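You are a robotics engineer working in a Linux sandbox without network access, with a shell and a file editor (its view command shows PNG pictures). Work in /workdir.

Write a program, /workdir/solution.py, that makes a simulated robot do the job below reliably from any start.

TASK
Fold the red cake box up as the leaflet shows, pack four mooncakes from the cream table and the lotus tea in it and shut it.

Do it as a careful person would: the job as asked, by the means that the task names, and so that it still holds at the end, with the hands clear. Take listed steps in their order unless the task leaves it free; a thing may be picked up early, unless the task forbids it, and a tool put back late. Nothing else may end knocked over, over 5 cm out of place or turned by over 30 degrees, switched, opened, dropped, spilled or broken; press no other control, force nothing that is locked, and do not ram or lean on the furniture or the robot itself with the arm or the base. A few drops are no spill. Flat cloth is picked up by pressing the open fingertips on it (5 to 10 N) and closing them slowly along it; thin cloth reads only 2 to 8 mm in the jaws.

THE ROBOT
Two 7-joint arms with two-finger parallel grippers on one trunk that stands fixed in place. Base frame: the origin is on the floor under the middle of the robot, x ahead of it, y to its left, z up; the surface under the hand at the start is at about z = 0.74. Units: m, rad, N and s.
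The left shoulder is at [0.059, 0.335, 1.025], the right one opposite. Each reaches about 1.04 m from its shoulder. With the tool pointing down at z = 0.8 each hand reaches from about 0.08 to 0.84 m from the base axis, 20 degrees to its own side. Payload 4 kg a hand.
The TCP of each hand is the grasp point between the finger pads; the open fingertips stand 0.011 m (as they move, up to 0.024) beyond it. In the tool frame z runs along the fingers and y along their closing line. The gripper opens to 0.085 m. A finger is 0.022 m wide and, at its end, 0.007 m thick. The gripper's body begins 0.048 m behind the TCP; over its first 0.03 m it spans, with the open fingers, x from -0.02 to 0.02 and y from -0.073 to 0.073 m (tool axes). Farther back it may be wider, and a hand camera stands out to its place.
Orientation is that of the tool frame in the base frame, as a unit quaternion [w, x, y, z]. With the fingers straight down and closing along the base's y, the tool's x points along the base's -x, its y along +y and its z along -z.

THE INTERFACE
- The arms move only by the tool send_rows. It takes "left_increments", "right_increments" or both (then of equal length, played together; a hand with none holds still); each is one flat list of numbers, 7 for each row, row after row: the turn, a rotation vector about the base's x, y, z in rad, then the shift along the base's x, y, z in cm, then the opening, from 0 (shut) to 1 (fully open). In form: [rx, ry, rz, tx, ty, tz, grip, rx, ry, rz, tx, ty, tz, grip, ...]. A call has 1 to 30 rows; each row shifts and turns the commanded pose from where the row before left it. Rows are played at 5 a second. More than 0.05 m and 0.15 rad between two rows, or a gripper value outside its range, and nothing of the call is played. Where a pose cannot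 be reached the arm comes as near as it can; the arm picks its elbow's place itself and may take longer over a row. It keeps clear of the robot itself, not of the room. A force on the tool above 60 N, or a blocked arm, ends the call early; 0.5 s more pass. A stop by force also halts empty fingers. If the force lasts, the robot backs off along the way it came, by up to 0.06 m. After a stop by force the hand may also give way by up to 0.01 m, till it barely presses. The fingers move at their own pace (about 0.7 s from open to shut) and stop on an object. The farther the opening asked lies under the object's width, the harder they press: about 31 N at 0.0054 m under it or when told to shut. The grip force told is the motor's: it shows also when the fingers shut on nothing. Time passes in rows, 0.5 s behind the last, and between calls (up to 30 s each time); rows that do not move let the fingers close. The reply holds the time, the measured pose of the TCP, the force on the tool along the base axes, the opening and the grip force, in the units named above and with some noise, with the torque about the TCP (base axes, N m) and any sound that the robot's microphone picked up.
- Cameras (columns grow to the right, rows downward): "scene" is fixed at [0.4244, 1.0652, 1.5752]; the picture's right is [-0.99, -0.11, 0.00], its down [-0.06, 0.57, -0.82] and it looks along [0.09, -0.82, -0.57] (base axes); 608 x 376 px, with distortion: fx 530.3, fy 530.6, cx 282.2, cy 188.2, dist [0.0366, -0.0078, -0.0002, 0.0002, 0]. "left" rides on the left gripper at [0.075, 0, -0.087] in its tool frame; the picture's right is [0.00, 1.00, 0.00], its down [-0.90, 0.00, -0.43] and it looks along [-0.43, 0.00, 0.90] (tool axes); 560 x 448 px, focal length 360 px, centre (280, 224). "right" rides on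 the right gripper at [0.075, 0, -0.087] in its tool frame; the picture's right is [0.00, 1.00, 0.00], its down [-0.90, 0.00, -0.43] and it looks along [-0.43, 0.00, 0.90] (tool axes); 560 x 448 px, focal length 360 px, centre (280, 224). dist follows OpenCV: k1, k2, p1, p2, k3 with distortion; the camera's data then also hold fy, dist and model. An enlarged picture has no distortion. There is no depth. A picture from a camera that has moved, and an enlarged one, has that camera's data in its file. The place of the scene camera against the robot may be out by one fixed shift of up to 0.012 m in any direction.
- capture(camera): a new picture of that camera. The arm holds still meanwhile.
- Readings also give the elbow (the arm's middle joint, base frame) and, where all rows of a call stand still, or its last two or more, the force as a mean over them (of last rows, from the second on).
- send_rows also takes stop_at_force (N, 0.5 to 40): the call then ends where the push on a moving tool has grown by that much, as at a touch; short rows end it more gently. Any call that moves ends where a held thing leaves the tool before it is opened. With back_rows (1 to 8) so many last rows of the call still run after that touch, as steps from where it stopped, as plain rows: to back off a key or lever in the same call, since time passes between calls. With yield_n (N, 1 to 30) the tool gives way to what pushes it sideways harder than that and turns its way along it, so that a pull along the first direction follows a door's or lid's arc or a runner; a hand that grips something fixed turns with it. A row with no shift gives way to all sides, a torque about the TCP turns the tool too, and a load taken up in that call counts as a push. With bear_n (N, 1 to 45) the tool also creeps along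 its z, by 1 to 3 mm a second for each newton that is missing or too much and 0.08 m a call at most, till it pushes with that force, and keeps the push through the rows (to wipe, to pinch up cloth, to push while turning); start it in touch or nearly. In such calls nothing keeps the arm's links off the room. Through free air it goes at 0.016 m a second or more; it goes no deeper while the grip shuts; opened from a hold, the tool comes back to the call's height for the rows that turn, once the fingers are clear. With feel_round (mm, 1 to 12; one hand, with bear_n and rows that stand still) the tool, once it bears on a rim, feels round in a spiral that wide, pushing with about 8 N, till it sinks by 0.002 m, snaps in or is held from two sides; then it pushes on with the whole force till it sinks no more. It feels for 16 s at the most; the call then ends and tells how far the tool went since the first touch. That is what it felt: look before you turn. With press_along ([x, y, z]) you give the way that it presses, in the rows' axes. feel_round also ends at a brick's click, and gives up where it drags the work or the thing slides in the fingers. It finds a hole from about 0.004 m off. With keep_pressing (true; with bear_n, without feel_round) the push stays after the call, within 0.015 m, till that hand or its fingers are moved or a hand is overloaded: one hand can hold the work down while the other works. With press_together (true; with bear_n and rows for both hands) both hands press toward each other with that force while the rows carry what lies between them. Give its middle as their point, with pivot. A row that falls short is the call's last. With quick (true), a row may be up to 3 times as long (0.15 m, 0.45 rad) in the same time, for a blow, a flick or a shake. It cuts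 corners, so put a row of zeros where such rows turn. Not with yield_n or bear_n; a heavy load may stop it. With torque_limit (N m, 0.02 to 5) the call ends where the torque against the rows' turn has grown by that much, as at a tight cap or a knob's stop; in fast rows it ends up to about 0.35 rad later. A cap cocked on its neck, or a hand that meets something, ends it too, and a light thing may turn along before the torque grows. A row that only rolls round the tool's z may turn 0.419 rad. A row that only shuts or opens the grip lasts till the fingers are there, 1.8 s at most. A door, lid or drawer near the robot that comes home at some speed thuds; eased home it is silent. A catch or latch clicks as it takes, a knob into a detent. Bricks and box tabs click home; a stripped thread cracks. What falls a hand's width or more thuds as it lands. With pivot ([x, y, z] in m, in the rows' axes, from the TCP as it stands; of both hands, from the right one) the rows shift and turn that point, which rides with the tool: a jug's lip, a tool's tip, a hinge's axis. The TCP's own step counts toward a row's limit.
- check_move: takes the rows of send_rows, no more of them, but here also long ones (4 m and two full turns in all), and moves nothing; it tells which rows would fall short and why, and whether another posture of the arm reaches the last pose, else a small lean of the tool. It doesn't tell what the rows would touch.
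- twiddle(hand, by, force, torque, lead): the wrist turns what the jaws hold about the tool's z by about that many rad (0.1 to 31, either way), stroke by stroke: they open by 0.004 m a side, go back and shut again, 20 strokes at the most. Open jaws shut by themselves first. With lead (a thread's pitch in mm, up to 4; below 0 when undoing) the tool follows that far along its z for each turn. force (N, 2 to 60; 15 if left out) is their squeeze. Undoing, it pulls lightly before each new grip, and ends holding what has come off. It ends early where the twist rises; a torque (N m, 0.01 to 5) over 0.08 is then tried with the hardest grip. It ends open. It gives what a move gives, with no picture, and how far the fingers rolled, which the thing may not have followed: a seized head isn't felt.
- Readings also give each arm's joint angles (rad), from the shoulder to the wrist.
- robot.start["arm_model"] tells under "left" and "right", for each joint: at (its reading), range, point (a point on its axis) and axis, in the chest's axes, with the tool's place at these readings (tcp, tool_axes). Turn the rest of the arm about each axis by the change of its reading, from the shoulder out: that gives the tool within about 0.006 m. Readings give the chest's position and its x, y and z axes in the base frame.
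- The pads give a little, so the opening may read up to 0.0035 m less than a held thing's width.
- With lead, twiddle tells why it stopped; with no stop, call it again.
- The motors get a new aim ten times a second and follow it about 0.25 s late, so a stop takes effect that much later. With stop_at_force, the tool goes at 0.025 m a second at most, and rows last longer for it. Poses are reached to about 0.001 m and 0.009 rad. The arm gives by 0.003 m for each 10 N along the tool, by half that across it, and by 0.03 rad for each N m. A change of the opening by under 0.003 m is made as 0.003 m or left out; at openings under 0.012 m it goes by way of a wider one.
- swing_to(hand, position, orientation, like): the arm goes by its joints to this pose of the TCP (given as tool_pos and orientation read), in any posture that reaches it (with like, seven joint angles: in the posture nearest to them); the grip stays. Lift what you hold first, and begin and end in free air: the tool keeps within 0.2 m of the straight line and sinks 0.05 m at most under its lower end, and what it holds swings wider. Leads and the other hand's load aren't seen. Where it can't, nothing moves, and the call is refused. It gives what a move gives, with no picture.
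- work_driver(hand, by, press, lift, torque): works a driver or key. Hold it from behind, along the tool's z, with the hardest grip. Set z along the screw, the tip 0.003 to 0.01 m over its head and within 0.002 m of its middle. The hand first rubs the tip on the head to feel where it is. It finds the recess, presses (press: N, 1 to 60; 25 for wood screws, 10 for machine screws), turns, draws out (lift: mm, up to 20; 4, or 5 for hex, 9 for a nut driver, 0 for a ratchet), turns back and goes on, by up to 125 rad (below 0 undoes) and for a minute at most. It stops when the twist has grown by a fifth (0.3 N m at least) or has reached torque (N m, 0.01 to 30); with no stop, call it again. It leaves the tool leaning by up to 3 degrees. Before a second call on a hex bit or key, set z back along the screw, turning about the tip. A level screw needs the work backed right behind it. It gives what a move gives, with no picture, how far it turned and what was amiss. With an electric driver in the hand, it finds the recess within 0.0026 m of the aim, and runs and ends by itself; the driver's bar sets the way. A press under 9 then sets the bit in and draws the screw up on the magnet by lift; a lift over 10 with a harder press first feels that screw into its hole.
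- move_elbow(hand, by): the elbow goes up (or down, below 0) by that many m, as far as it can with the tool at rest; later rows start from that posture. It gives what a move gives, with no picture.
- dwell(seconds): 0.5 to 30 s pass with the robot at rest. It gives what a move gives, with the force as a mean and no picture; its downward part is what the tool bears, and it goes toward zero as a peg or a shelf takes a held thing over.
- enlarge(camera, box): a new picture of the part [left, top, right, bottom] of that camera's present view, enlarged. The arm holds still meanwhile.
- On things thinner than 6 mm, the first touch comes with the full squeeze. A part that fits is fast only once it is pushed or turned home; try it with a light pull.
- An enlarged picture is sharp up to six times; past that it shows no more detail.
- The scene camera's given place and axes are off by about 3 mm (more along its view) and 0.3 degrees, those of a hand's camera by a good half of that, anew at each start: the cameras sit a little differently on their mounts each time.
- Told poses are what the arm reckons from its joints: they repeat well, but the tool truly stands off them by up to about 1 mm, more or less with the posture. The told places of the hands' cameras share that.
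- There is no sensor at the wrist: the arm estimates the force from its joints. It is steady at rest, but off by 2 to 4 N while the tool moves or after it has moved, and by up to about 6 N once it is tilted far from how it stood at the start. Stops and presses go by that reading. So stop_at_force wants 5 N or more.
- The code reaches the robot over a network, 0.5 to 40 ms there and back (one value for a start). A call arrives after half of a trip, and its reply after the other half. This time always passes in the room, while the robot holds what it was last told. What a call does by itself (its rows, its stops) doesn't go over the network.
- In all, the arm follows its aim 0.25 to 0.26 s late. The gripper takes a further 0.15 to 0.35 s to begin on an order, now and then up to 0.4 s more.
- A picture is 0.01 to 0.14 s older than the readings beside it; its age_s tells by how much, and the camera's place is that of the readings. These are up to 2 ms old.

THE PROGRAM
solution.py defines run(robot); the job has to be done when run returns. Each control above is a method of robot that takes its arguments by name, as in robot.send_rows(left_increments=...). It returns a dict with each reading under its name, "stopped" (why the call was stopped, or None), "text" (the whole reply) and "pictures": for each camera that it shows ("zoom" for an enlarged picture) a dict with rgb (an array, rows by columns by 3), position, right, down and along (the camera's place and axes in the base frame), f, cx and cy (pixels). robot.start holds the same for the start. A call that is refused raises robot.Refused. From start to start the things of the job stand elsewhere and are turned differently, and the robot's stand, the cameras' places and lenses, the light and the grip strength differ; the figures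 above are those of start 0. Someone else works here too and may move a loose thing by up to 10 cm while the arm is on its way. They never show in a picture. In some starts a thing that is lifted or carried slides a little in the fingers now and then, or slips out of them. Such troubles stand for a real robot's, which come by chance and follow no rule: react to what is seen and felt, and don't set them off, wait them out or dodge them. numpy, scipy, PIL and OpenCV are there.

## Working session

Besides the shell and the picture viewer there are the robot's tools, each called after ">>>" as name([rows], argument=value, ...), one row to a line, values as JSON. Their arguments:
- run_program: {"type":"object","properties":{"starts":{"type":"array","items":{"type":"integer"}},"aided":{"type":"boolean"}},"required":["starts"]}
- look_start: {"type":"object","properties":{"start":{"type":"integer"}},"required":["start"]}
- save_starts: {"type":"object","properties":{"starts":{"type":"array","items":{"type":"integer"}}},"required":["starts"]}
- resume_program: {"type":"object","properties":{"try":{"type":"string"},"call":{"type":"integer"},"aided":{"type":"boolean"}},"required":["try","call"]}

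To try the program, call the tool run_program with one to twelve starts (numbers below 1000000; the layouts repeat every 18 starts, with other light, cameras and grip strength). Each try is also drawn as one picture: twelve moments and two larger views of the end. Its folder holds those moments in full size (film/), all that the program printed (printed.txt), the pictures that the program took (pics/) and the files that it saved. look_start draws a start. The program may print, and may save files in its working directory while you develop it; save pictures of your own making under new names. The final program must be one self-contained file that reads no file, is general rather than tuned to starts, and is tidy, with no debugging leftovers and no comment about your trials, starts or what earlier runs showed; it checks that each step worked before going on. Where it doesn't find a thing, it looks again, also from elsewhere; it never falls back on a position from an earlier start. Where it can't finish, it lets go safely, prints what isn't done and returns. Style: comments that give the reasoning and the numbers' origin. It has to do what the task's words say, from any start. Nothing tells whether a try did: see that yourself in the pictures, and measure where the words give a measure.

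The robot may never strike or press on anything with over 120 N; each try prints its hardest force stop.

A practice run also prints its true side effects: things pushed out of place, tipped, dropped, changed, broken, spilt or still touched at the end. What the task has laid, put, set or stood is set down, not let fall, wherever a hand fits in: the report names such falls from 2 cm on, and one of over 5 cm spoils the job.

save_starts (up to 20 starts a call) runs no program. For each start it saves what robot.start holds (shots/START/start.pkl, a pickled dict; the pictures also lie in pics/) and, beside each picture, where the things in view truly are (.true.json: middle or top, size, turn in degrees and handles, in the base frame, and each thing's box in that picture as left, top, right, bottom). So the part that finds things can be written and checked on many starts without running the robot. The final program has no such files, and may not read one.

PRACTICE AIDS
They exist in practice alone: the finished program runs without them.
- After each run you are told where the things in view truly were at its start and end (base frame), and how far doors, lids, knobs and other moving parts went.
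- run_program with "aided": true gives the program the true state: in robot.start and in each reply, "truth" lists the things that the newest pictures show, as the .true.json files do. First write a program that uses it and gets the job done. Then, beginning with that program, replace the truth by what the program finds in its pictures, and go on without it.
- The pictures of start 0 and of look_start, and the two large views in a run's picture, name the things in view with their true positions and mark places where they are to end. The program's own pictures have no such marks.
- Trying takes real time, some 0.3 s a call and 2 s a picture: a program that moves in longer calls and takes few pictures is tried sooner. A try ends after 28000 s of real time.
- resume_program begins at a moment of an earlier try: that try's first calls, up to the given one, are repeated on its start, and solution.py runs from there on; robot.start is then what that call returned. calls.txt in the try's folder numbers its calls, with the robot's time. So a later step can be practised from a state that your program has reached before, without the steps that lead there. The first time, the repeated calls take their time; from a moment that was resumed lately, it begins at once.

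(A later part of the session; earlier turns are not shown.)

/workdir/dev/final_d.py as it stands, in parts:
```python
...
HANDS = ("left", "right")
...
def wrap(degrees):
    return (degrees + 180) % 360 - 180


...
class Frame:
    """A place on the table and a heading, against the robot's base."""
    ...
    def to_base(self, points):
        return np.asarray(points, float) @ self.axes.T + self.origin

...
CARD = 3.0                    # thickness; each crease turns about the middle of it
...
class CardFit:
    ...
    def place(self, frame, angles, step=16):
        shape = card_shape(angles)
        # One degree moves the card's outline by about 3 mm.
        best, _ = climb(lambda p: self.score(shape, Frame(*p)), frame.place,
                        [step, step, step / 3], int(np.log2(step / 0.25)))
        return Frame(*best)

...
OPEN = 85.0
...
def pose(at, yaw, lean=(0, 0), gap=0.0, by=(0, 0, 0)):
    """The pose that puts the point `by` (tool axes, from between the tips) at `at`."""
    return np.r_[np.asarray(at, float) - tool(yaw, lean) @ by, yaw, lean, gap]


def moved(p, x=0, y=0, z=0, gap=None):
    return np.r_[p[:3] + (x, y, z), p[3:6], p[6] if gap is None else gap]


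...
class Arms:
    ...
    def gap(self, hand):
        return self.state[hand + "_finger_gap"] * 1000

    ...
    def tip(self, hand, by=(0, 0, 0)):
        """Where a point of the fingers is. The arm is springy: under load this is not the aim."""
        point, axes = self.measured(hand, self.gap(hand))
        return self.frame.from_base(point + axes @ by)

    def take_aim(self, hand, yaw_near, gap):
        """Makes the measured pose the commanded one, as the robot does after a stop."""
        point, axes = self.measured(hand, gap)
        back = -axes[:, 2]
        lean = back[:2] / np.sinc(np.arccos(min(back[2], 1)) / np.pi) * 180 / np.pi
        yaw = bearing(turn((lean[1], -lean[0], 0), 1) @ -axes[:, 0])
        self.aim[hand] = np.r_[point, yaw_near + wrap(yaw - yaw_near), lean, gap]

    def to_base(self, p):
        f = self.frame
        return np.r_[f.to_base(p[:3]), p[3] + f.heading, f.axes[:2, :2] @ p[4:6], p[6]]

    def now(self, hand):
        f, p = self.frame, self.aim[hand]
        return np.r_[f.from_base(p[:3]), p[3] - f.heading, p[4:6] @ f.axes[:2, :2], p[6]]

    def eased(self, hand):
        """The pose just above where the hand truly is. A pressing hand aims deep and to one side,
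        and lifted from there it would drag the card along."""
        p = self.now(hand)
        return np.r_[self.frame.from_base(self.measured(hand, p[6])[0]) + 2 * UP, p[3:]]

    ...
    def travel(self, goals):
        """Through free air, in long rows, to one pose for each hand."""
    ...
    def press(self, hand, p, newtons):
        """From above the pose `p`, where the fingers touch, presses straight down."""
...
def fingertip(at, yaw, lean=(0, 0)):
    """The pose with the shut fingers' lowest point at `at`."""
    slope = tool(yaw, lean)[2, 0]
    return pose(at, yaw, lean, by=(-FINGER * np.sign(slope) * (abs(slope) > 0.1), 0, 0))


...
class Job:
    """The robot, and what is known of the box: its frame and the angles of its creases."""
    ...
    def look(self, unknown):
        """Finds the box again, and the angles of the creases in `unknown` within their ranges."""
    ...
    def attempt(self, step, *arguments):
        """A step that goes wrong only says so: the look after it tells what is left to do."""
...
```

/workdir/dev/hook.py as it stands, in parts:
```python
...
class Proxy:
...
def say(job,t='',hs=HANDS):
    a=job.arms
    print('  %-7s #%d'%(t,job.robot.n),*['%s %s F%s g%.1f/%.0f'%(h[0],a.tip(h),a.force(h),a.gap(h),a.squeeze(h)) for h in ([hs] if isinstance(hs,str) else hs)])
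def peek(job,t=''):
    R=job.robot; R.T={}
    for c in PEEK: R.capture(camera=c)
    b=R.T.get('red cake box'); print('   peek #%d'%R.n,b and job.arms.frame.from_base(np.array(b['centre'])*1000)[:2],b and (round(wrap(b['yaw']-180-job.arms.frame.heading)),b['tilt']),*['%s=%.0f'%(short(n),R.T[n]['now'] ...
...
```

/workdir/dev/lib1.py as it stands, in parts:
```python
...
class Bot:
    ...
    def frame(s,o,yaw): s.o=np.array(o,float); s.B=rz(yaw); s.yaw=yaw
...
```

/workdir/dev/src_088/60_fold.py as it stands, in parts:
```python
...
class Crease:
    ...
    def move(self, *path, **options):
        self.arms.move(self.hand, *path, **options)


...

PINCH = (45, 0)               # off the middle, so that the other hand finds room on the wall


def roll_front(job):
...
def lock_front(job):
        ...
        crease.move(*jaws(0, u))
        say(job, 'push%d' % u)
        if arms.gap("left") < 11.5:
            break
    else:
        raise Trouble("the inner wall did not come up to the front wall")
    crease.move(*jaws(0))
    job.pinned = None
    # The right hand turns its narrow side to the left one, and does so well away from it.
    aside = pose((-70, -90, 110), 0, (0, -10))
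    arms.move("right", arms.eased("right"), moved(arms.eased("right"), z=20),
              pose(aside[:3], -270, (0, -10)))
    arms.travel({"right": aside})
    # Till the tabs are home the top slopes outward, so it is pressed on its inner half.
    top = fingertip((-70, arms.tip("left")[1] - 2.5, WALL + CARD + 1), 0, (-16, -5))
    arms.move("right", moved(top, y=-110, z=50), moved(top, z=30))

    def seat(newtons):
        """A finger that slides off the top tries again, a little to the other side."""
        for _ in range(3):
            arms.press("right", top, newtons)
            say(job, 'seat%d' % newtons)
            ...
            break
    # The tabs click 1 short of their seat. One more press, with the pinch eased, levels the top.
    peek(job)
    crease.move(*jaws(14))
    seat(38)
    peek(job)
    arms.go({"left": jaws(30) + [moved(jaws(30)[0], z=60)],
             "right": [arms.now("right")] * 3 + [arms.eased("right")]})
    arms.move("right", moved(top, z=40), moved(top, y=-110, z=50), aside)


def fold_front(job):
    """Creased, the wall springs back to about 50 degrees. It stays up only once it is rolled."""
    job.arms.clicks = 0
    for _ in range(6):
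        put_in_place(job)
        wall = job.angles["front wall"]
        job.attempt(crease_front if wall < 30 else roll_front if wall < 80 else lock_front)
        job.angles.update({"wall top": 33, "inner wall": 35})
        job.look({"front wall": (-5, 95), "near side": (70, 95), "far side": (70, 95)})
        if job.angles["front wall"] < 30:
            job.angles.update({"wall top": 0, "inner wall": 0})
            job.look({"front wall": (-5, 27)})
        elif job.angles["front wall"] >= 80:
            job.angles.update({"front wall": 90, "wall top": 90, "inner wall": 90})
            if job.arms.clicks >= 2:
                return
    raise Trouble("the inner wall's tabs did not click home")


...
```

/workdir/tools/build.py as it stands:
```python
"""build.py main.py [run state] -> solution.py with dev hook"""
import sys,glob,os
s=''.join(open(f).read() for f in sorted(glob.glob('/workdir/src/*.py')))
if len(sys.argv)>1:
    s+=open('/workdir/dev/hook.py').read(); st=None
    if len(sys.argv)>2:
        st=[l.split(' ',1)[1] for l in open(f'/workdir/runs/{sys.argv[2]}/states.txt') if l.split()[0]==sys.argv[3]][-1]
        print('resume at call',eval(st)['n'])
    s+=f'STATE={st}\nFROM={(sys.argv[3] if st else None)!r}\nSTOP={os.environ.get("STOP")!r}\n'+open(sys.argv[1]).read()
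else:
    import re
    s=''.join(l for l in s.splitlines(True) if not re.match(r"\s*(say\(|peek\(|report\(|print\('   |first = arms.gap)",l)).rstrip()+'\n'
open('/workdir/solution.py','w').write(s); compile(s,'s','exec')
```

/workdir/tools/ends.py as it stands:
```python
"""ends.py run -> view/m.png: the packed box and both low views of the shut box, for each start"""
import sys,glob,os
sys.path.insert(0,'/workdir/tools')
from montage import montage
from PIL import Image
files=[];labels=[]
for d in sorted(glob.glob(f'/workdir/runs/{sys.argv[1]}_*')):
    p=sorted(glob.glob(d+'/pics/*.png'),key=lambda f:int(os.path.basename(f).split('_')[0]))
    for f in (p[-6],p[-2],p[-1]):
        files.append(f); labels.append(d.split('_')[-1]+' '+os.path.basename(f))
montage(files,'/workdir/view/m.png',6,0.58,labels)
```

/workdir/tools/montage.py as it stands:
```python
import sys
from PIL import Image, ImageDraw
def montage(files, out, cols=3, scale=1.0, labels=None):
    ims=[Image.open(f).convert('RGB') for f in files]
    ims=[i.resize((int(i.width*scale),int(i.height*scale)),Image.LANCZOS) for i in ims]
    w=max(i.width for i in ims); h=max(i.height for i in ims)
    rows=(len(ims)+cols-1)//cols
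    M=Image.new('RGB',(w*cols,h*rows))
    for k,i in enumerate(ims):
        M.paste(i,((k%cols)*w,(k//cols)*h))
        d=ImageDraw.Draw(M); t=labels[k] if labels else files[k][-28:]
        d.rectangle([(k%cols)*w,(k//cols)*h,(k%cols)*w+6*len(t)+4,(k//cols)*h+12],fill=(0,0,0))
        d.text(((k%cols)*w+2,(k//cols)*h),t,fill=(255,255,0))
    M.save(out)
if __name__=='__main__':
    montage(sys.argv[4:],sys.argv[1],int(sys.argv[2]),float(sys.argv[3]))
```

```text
truly, parts that move: red cake box right front ear turns from 90 (shut) to 0 (open) degrees: -0 at the start, -18.2 to 152.4 on the way, 89.6 at the end; red cake box wall top turns from 90 (shut) to 0 (open) degrees: -0 at the start, -0.3 to 89.4 on the way, 89.2 at the end; red cake box front wall turns from 90 (shut) to 0 (open) degrees: -0 at the start, -0 to 94.8 on the way, 89.4 at the end; red cake box inner wall turns from 90 (shut) to 0 (open) degrees: -0 at the start, -0.2 to 120.2 on the way, 90 at the end; red cake box right side turns from 90 (shut) to 0 (open) degrees: 0 at the start, 0 to 142.7 on the way, 89.4 at the end; red cake box right lid wing turns from 90 (shut) to 0 (open) degrees: 0 at the start, 0 to 157.5 on the way, 90.1 at the end; red cake box right back ear turns from 90 (shut) to 0 (open) degrees: 0 at the start, -18.1 to 154.4 on the way, 89.5 at the end; red cake box left front ear turns from 90 (shut) to 0 (open) degrees: -0 at the start, -20.9 to 164 on the way, 89.6 at the end
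The box is folded, packed and shut.

start 428: the program ran to its end; ended at 773 s after 416 calls; force stops 0; side effects: none; picture: runs/088_start428/film.png
truly, at the start (base frame, m): red cake box middle [0.541, 0.159, 0.741], turned 167.0 degrees; mooncake middle [0.698, -0.118, 0.753], turned 32.0 degrees; red cake box inside top [0.541, 0.157, 0.743], turned 167.0 degrees; mooncake middle [0.577, 0.444, 0.753], turned -72.0 degrees; mooncake middle [0.597, -0.328, 0.753], turned 79.0 degrees; mooncake middle [0.454, 0.453, 0.753], turned -128.0 degrees; lotus tea middle [0.813, -0.245, 0.754], turned 85.0 degrees; red cake box lid flap middle [0.472, -0.151, 0.741], turned to 0.0 degrees (shut 90.0, open 0.0); red cake box lid middle [0.494, -0.052, 0.741], turned to 0.0 degrees (shut 90.0, open 0.0); red cake box left lid wing middle [0.611, -0.081, 0.741], turned to 0.0 degrees (shut 90.0, open 0.0); red cake box wall top middle [0.571, 0.294, 0.741], turned to -0.0 degrees (shut 90.0, open 0.0); red cake box front wall middle [0.565, 0.267, 0.741], turned to -0.0 degrees (shut 90.0, open 0.0); red cake box inner wall middle [0.577, 0.32, 0.741], turned to -0.0 degrees (shut 90.0, open 0.0); red cake box right front ear middle [0.438, 0.297, 0.741], turned to -0.0 degrees (shut 90.0, open 0.0); red cake box right lid wing middle [0.375, -0.029, 0.741], turned to 0.0 degrees (shut 90.0, open 0.0); red cake box back wall middle [0.517, 0.051, 0.741], turned to -0.0 degrees (shut 90.0, open 0.0)
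truly, at the end (base frame, m): red cake box middle [0.511, 0.066, 0.741], turned 179.0 degrees; red cake box wall top middle [0.513, 0.15, 0.789], turned to 91.2 degrees (shut 90.0, open 0.0); red cake box lid middle [0.511, 0.061, 0.786], turned to 92.7 degrees (shut 90.0, open 0.0); red cake box front wall middle [0.513, 0.153, 0.766], turned to 89.4 degrees (shut 90.0, open 0.0); red cake box inner wall middle [0.513, 0.146, 0.766], turned to 87.9 degrees (shut 90.0, open 0.0); red cake box right lid wing middle [0.409, 0.065, 0.767], turned to 89.8 degrees (shut 90.0, open 0.0); red cake box right side middle [0.405, 0.068, 0.766], turned to 89.4 degrees (shut 90.0, open 0.0); red cake box left side middle [0.618, 0.064, 0.766], turned to 89.4 degrees (shut 90.0, open 0.0); red cake box back wall middle [0.51, -0.021, 0.766], turned to 89.6 degrees (shut 90.0, open 0.0); box leaflet middle [0.874, 0.136, 0.873], turned -98.0 degrees
truly, parts that move: red cake box lid flap turns from 90 (shut) to 0 (open) degrees: 0 at the start, -4.5 to 118.1 on the way, 87.4 at the end; red cake box lid turns from 90 (shut) to 0 (open) degrees: 0 at the start, -12.1 to 92.7 on the way, 92.7 at the end; red cake box left lid wing turns from 90 (shut) to 0 (open) degrees: 0 at the start, 0 to 161.4 on the way, 93.9 at the end; red cake box wall top turns from 90 (shut) to 0 (open) degrees: -0 at the start, -0.3 to 97.2 on the way, 91.2 at the end; red cake box front wall turns from 90 (shut) to 0 (open) degrees: -0 at the start, -0 to 92.7 on the way, 89.4 at the end; red cake box inner wall turns from 90 (shut) to 0 (open) degrees: -0 at the start, -0.1 to 109.4 on the way, 87.9 at the end; red cake box right front ear turns from 90 (shut) to 0 (open) degrees: -0 at the start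, -18.6 to 151.2 on the way, 89.6 at the end; red cake box right lid wing turns from 90 (shut) to 0 (open) degrees: 0 at the start, 0 to 159 on the way, 89.8 at the end
Trouble in crease_back_wall: the jaws missed the flap
Trouble in fetch: stopped in row 1 (right hand): the force on the tool changed by as much as was asked; the commanded pose now lies on the row's line, as far along as the tool got
The box is folded, packed and shut.

start 429: the program ran to its end; ended at 821 s after 474 calls; force stops 0; side effects: none; picture: runs/088_start429/film.png
truly, at the start (base frame, m): red cake box middle [0.485, 0.026, 0.741], turned 167.0 degrees; mooncake middle [0.574, -0.369, 0.753], turned -9.0 degrees; red cake box inside top [0.484, 0.024, 0.743], turned 167.0 degrees; mooncake middle [0.485, 0.33, 0.753], turned -94.0 degrees; mooncake middle [0.62, 0.336, 0.753], turned -96.0 degrees; mooncake middle [0.406, -0.37, 0.753], turned -49.0 degrees; lotus tea middle [0.694, -0.192, 0.754], turned 121.0 degrees; red cake box inner wall middle [0.522, 0.186, 0.741], turned to -0.0 degrees (shut 90.0, open 0.0); red cake box wall top middle [0.516, 0.16, 0.741], turned to -0.0 degrees (shut 90.0, open 0.0); red cake box front wall middle [0.51, 0.133, 0.741], turned to -0.0 degrees (shut 90.0, open 0.0); red cake box right front ear middle [0.383, 0.165, 0.741], turned to -0.0 degrees (shut 90.0, open 0.0); red cake box left lid wing middle [0.552, -0.216, 0.741], turned to 0.0 degrees (shut 90.0, open 0.0); red cake box lid middle [0.435, -0.185, 0.741], turned to 0.0 degrees (shut 90.0, open 0.0); red cake box lid flap middle [0.412, -0.283, 0.741], turned to 0.0 degrees (shut 90.0, open 0.0); red cake box left front ear middle [0.637, 0.105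, 0.741], turned to -0.0 degrees (shut 90.0, open 0.0); red cake box back wall middle [0.459, -0.082, 0.741], turned to -0.0 degrees (shut 90.0, open 0.0)
truly, at the end (base frame, m): red cake box middle [0.506, 0.011, 0.741], turned 180.0 degrees; red cake box wall top middle [0.506, 0.095, 0.79], turned to 89.3 degrees (shut 90.0, open 0.0); red cake box lid middle [0.506, 0.006, 0.786], turned to 92.9 degrees (shut 90.0, open 0.0); red cake box inner wall middle [0.506, 0.091, 0.766], turned to 89.9 degrees (shut 90.0, open 0.0); red cake box front wall middle [0.506, 0.098, 0.766], turned to 89.4 degrees (shut 90.0, open 0.0); red cake box right lid wing middle [0.404, 0.008, 0.767], turned to 89.7 degrees (shut 90.0, open 0.0); red cake box right side middle [0.399, 0.012, 0.766], turned to 89.5 degrees (shut 90.0, open 0.0); red cake box left side middle [0.612, 0.011, 0.766], turned to 89.5 degrees (shut 90.0, open 0.0); red cake box back wall middle [0.505, -0.076, 0.766], turned to 89.4 degrees (shut 90.0, open 0.0)
truly, parts that move: red cake box inner wall turns from 90 (shut) to 0 (open) degrees: -0 at the start, -0.3 to 112.7 on the way, 89.9 at the end; red cake box wall top turns from 90 (shut) to 0 (open) degrees: -0 at the start, -0.3 to 89.6 on the way, 89.3 at the end; red cake box front wall turns from 90 (shut) to 0 (open) degrees: -0 at the start, -0 to 96.9 on the way, 89.4 at the end; red cake box right front ear turns from 90 (shut) to 0 (open) degrees: -0 at the start, -19.1 to 151.8 on the way, 89.6 at the end; red cake box left lid wing turns from 90 (shut) to 0 (open) degrees: 0 at the start, 0 to 161.6 on the way, 94.3 at the end; red cake box lid turns from 90 (shut) to 0 (open) degrees: 0 at the start, -7.5 to 92.9 on the way, 92.9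 at the end; red cake box lid flap turns from 90 (shut) to 0 (open) degrees: 0 at the start, -2.9 to 113.6 on the way, 87.1 at the end; red cake box left front ear turns from 90 (shut) to 0 (open) degrees: -0 at the start, -20.2 to 154.2 on the way, 89.6 at the end
Trouble in roll_front: the inner wall did not come up to the front wall
Trouble in fetch: the tea is not where it was seen
The box is folded, packed and shut.
```

```bash
cd /workdir; python3 tools/ends.py 088; md5sum solution.py dev/final_d.py; for d in runs/088_*; do echo -n "$d: "; awk '{ if ($4=="capture") { if (n>0) printf "%d ", n; n=0 } else n++ }' $d/calls.txt; echo; done; grep -n "print(\|open(\|^import\|^from" solution.py
```

```text
d9186f104946cd3130a0d2b120062653  solution.py
d9186f104946cd3130a0d2b120062653  dev/final_d.py
runs/088_start414: 2 1 1 10 20 20 15 18 1 19 33 15 33 20 19 13 13 11 2 1 13 2 1 8 4 2 1 12 3 1 12 2 1 12 16 1 
runs/088_start415: 1 1 1 12 20 18 15 19 33 16 32 19 20 12 10 2 1 9 5 2 1 12 2 1 12 2 2 12 2 1 12 16 1 
runs/088_start416: 1 1 1 11 22 20 15 19 32 15 33 19 21 13 11 2 1 14 2 1 17 2 1 8 4 2 1 12 2 1 13 16 1 
runs/088_start417: 1 1 1 11 22 19 16 11 19 34 16 30 20 20 12 10 3 1 13 2 1 13 2 1 13 2 1 12 2 1 12 16 1 
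runs/088_start420: 1 1 1 11 21 20 15 20 31 15 31 21 19 15 10 3 1 14 2 1 9 4 2 1 8 4 2 1 12 2 1 12 16 1 
runs/088_start421: 1 1 1 13 20 19 16 20 34 17 32 19 18 14 11 2 1 12 2 1 13 3 1 12 2 1 8 4 2 1 12 16 1 
runs/088_start422: 1 1 1 11 18 20 19 15 11 19 29 15 33 19 19 12 11 2 1 14 2 1 12 2 1 12 2 1 8 4 2 1 1 12 17 1 
runs/088_start423: 1 1 1 11 21 19 16 19 28 17 33 19 18 14 11 2 1 33 2 1 1 2 12 2 1 13 2 1 12 2 1 12 16 1 
runs/088_start425: 1 1 1 11 21 20 16 20 32 16 31 20 18 14 11 2 1 13 2 1 8 4 2 1 12 3 1 8 4 2 1 14 16 1 
runs/088_start426: 1 1 1 13 19 21 16 11 18 31 15 32 20 19 14 10 2 1 13 2 1 8 4 2 1 17 2 1 17 2 1 12 16 1 
runs/088_start428: 1 1 1 11 20 20 16 11 20 28 16 24 32 19 19 12 10 2 1 13 3 1 13 2 1 8 4 2 1 12 2 1 12 16 1 
runs/088_start429: 1 1 1 11 19 20 16 17 22 2 13 2 13 11 28 13 15 31 20 21 14 11 2 1 13 2 1 8 4 2 1 12 2 1 8 4 2 1 1 2 1 12 16 1 
8:import re
9:from collections import namedtuple
11:import cv2
12:import numpy as np
13:from scipy.spatial.transform import Rotation
725:            print(f"Trouble in {step.__name__}: {trouble}")
1625:            print(f"Giving up, as {trouble}. Not done: {', '.join(name for name, _ in STEPS[k:])}.")
1628:        print("The box is folded, packed and shut.")
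```

View /workdir/view/m.png

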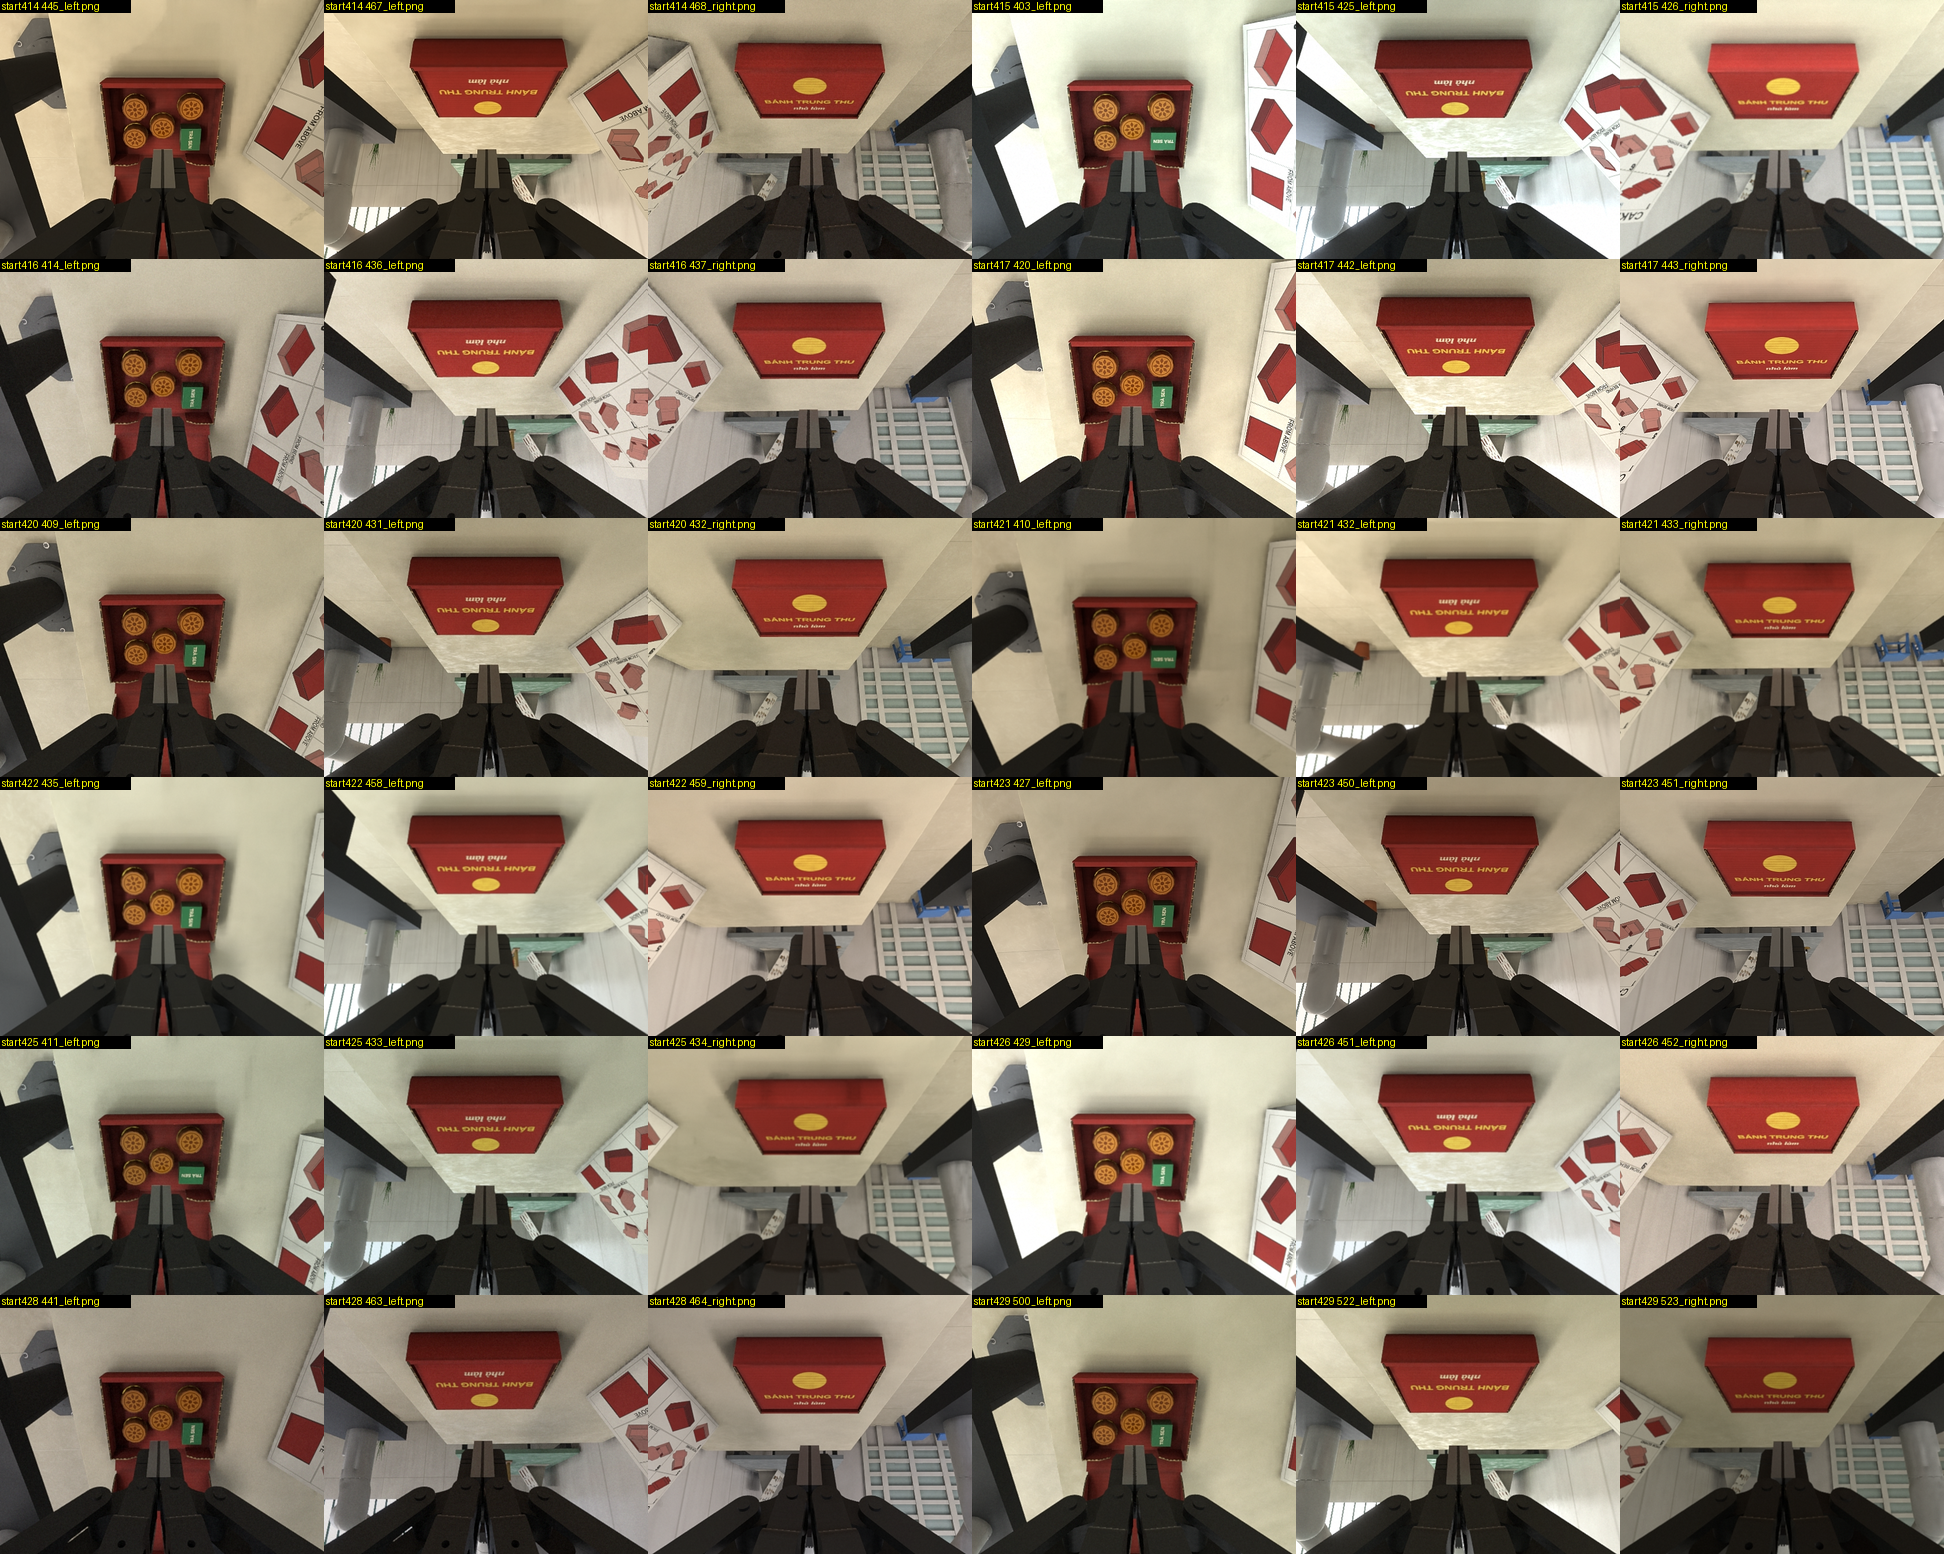

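```bash
cd /workdir; P=runs/088_start429/pics; L=$(ls $P/*_left.png | sed -n 9,18p); python3 tools/montage.py view/m.png 5 0.55 $L; ls $P/*.png | xargs -n1 basename | sed 's/.png//' | tail -16 | tr '\n' ' '; echo; tail -48 runs/088_start428/calls.txt | head -1; grep -c . runs/088_start428/printed.txt
```

```text
458_left 467_left 473_left 474_right 477_right 479_right 481_left 482_right 485_right 487_right 500_left 501_right 519_left 520_right 522_left 523_right 
369 695.8 s send_rows
3
```

View /workdir/view/m.png

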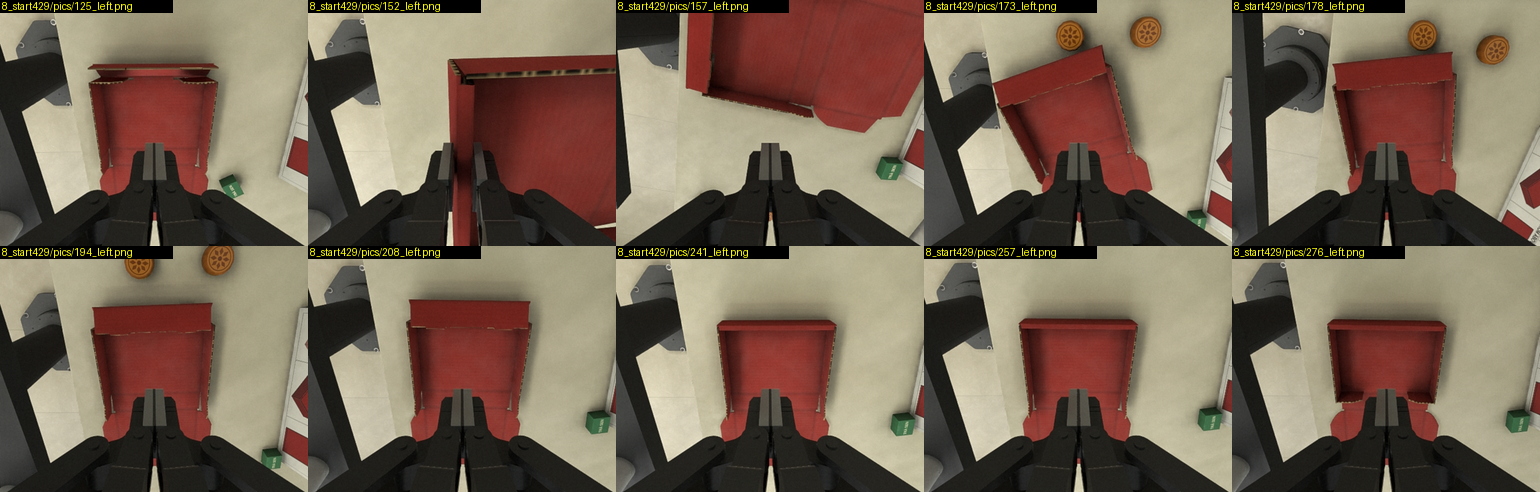

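```bash
cd /workdir; python3 - <<'E'
def sub(f,a,b):
    s=open(f).read(); assert s.count(a)==1,(f,a,s.count(a)); open(f,'w').write(s.replace(a,b))
sub('src/60_fold.py','''PINCH = (45, 0)               # off the middle, so that the other hand finds room on the wall
''','''PINCH = (45, 0)               # off the middle, so that the other hand finds room on the wall
ASIDE = pose((-70, -90, 110), 0, (0, -10))     # where that hand can turn, well away from the first
''')
sub('src/60_fold.py','''    # The right hand turns its narrow side to the left one, and does so well away from it.
    aside = pose((-70, -90, 110), 0, (0, -10))
    arms.move("right", arms.eased("right"), moved(arms.eased("right"), z=20),
              pose(aside[:3], -270, (0, -10)))
    arms.travel({"right": aside})
''','''    # The right hand turns its narrow side to the left one.
    arms.move("right", arms.eased("right"), moved(arms.eased("right"), z=20),
              pose(ASIDE[:3], -270, ASIDE[4:6]))
    arms.travel({"right": ASIDE})
''')
sub('src/60_fold.py','''moved(top, y=-110, z=50), aside)

''','''moved(top, y=-110, z=50), ASIDE)


def leave_front(job):
    """Where a step broke off astride the front wall, the sprung card clings even to open jaws and
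    would go up with them. So the box is held down till they are over the unrolled strip's 100."""
    arms = job.arms
    if not job.pinned:
        lifted = arms.eased("right")
        arms.move("right", lifted, moved(lifted, z=ASIDE[2] - lifted[2]), ASIDE)
        arms.press("right", fingertip((ASIDE[0], -55, CARD), 0, ASIDE[4:6]), 22)
    free = moved(arms.eased("left"), gap=min(arms.gap("left") + 20, OPEN))
    arms.move("left", *[free] * 4, moved(free, z=110 - free[2]), step=15)

''')
sub('src/60_fold.py','''        job.attempt(crease_front if wall < 30 else roll_front if wall < 80 else lock_front)
''','''        step = crease_front if wall < 30 else roll_front if wall < 80 else lock_front
        if not job.attempt(step) and job.arms.tip("left")[2] < 60:
            job.attempt(leave_front)
''')
E
grep -n capture runs/088_start429/calls.txt | sed -n 15,22p | cut -d: -f2 | tr '\n' ';'; sed -n 125,134p runs/088_start429/calls.txt | tr '\n' ';'
cat > dev/leave.py <<'E'
def run(robot):
    job=Job(Proxy(robot)); a=job.arms
    job.robot.capture(camera='scene'); job.robot.capture(camera='right'); b=job.robot.T['red cake box']
    a.frame=Frame(b['centre'][0]*1000,b['centre'][1]*1000,wrap(b['yaw']-180)); job.edge=a.frame.place[0]-180
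    for h in HANDS: job.white[h]=None
    job.angles.update({"near side":85,"far side":85,"near front ear":90,"far front ear":90})
    a.take_aim('right',-270,0); a.take_aim('left',180,0); job.pinned=('right',a.frame.to_base(a.tip('right')))
    say(job,'start'); peek(job)
    if STOP=='loose':
        a.move('right',moved(a.now('right'),z=45),pose(ASIDE[:3],-270,ASIDE[4:6])); a.travel({'right':ASIDE}); job.pinned=None
        say(job,'aside')
    job.attempt(leave_front); say(job,'left'); peek(job)
    job.angles.update({"wall top": 33, "inner wall": 35})
    job.look({"front wall": (-5, 95), "near side": (70, 95), "far side": (70, 95)}); say(job,'watch'); peek(job)
E
python3 tools/build.py dev/leave.py
```

```text
101 192.3 s capture;102 192.3 s capture;125 232.8 s capture;126 232.8 s capture;129 238.5 s capture;130 238.6 s capture;144 263.1 s capture;145 263.1 s capture;125 232.8 s capture;126 232.8 s capture;127 235.4 s send_rows;128 238.5 s send_rows;129 238.5 s capture;130 238.6 s capture;131 243.5 s send_rows;132 244.2 s send_rows;133 245.7 s send_rows;134 247.0 s send_rows;
```

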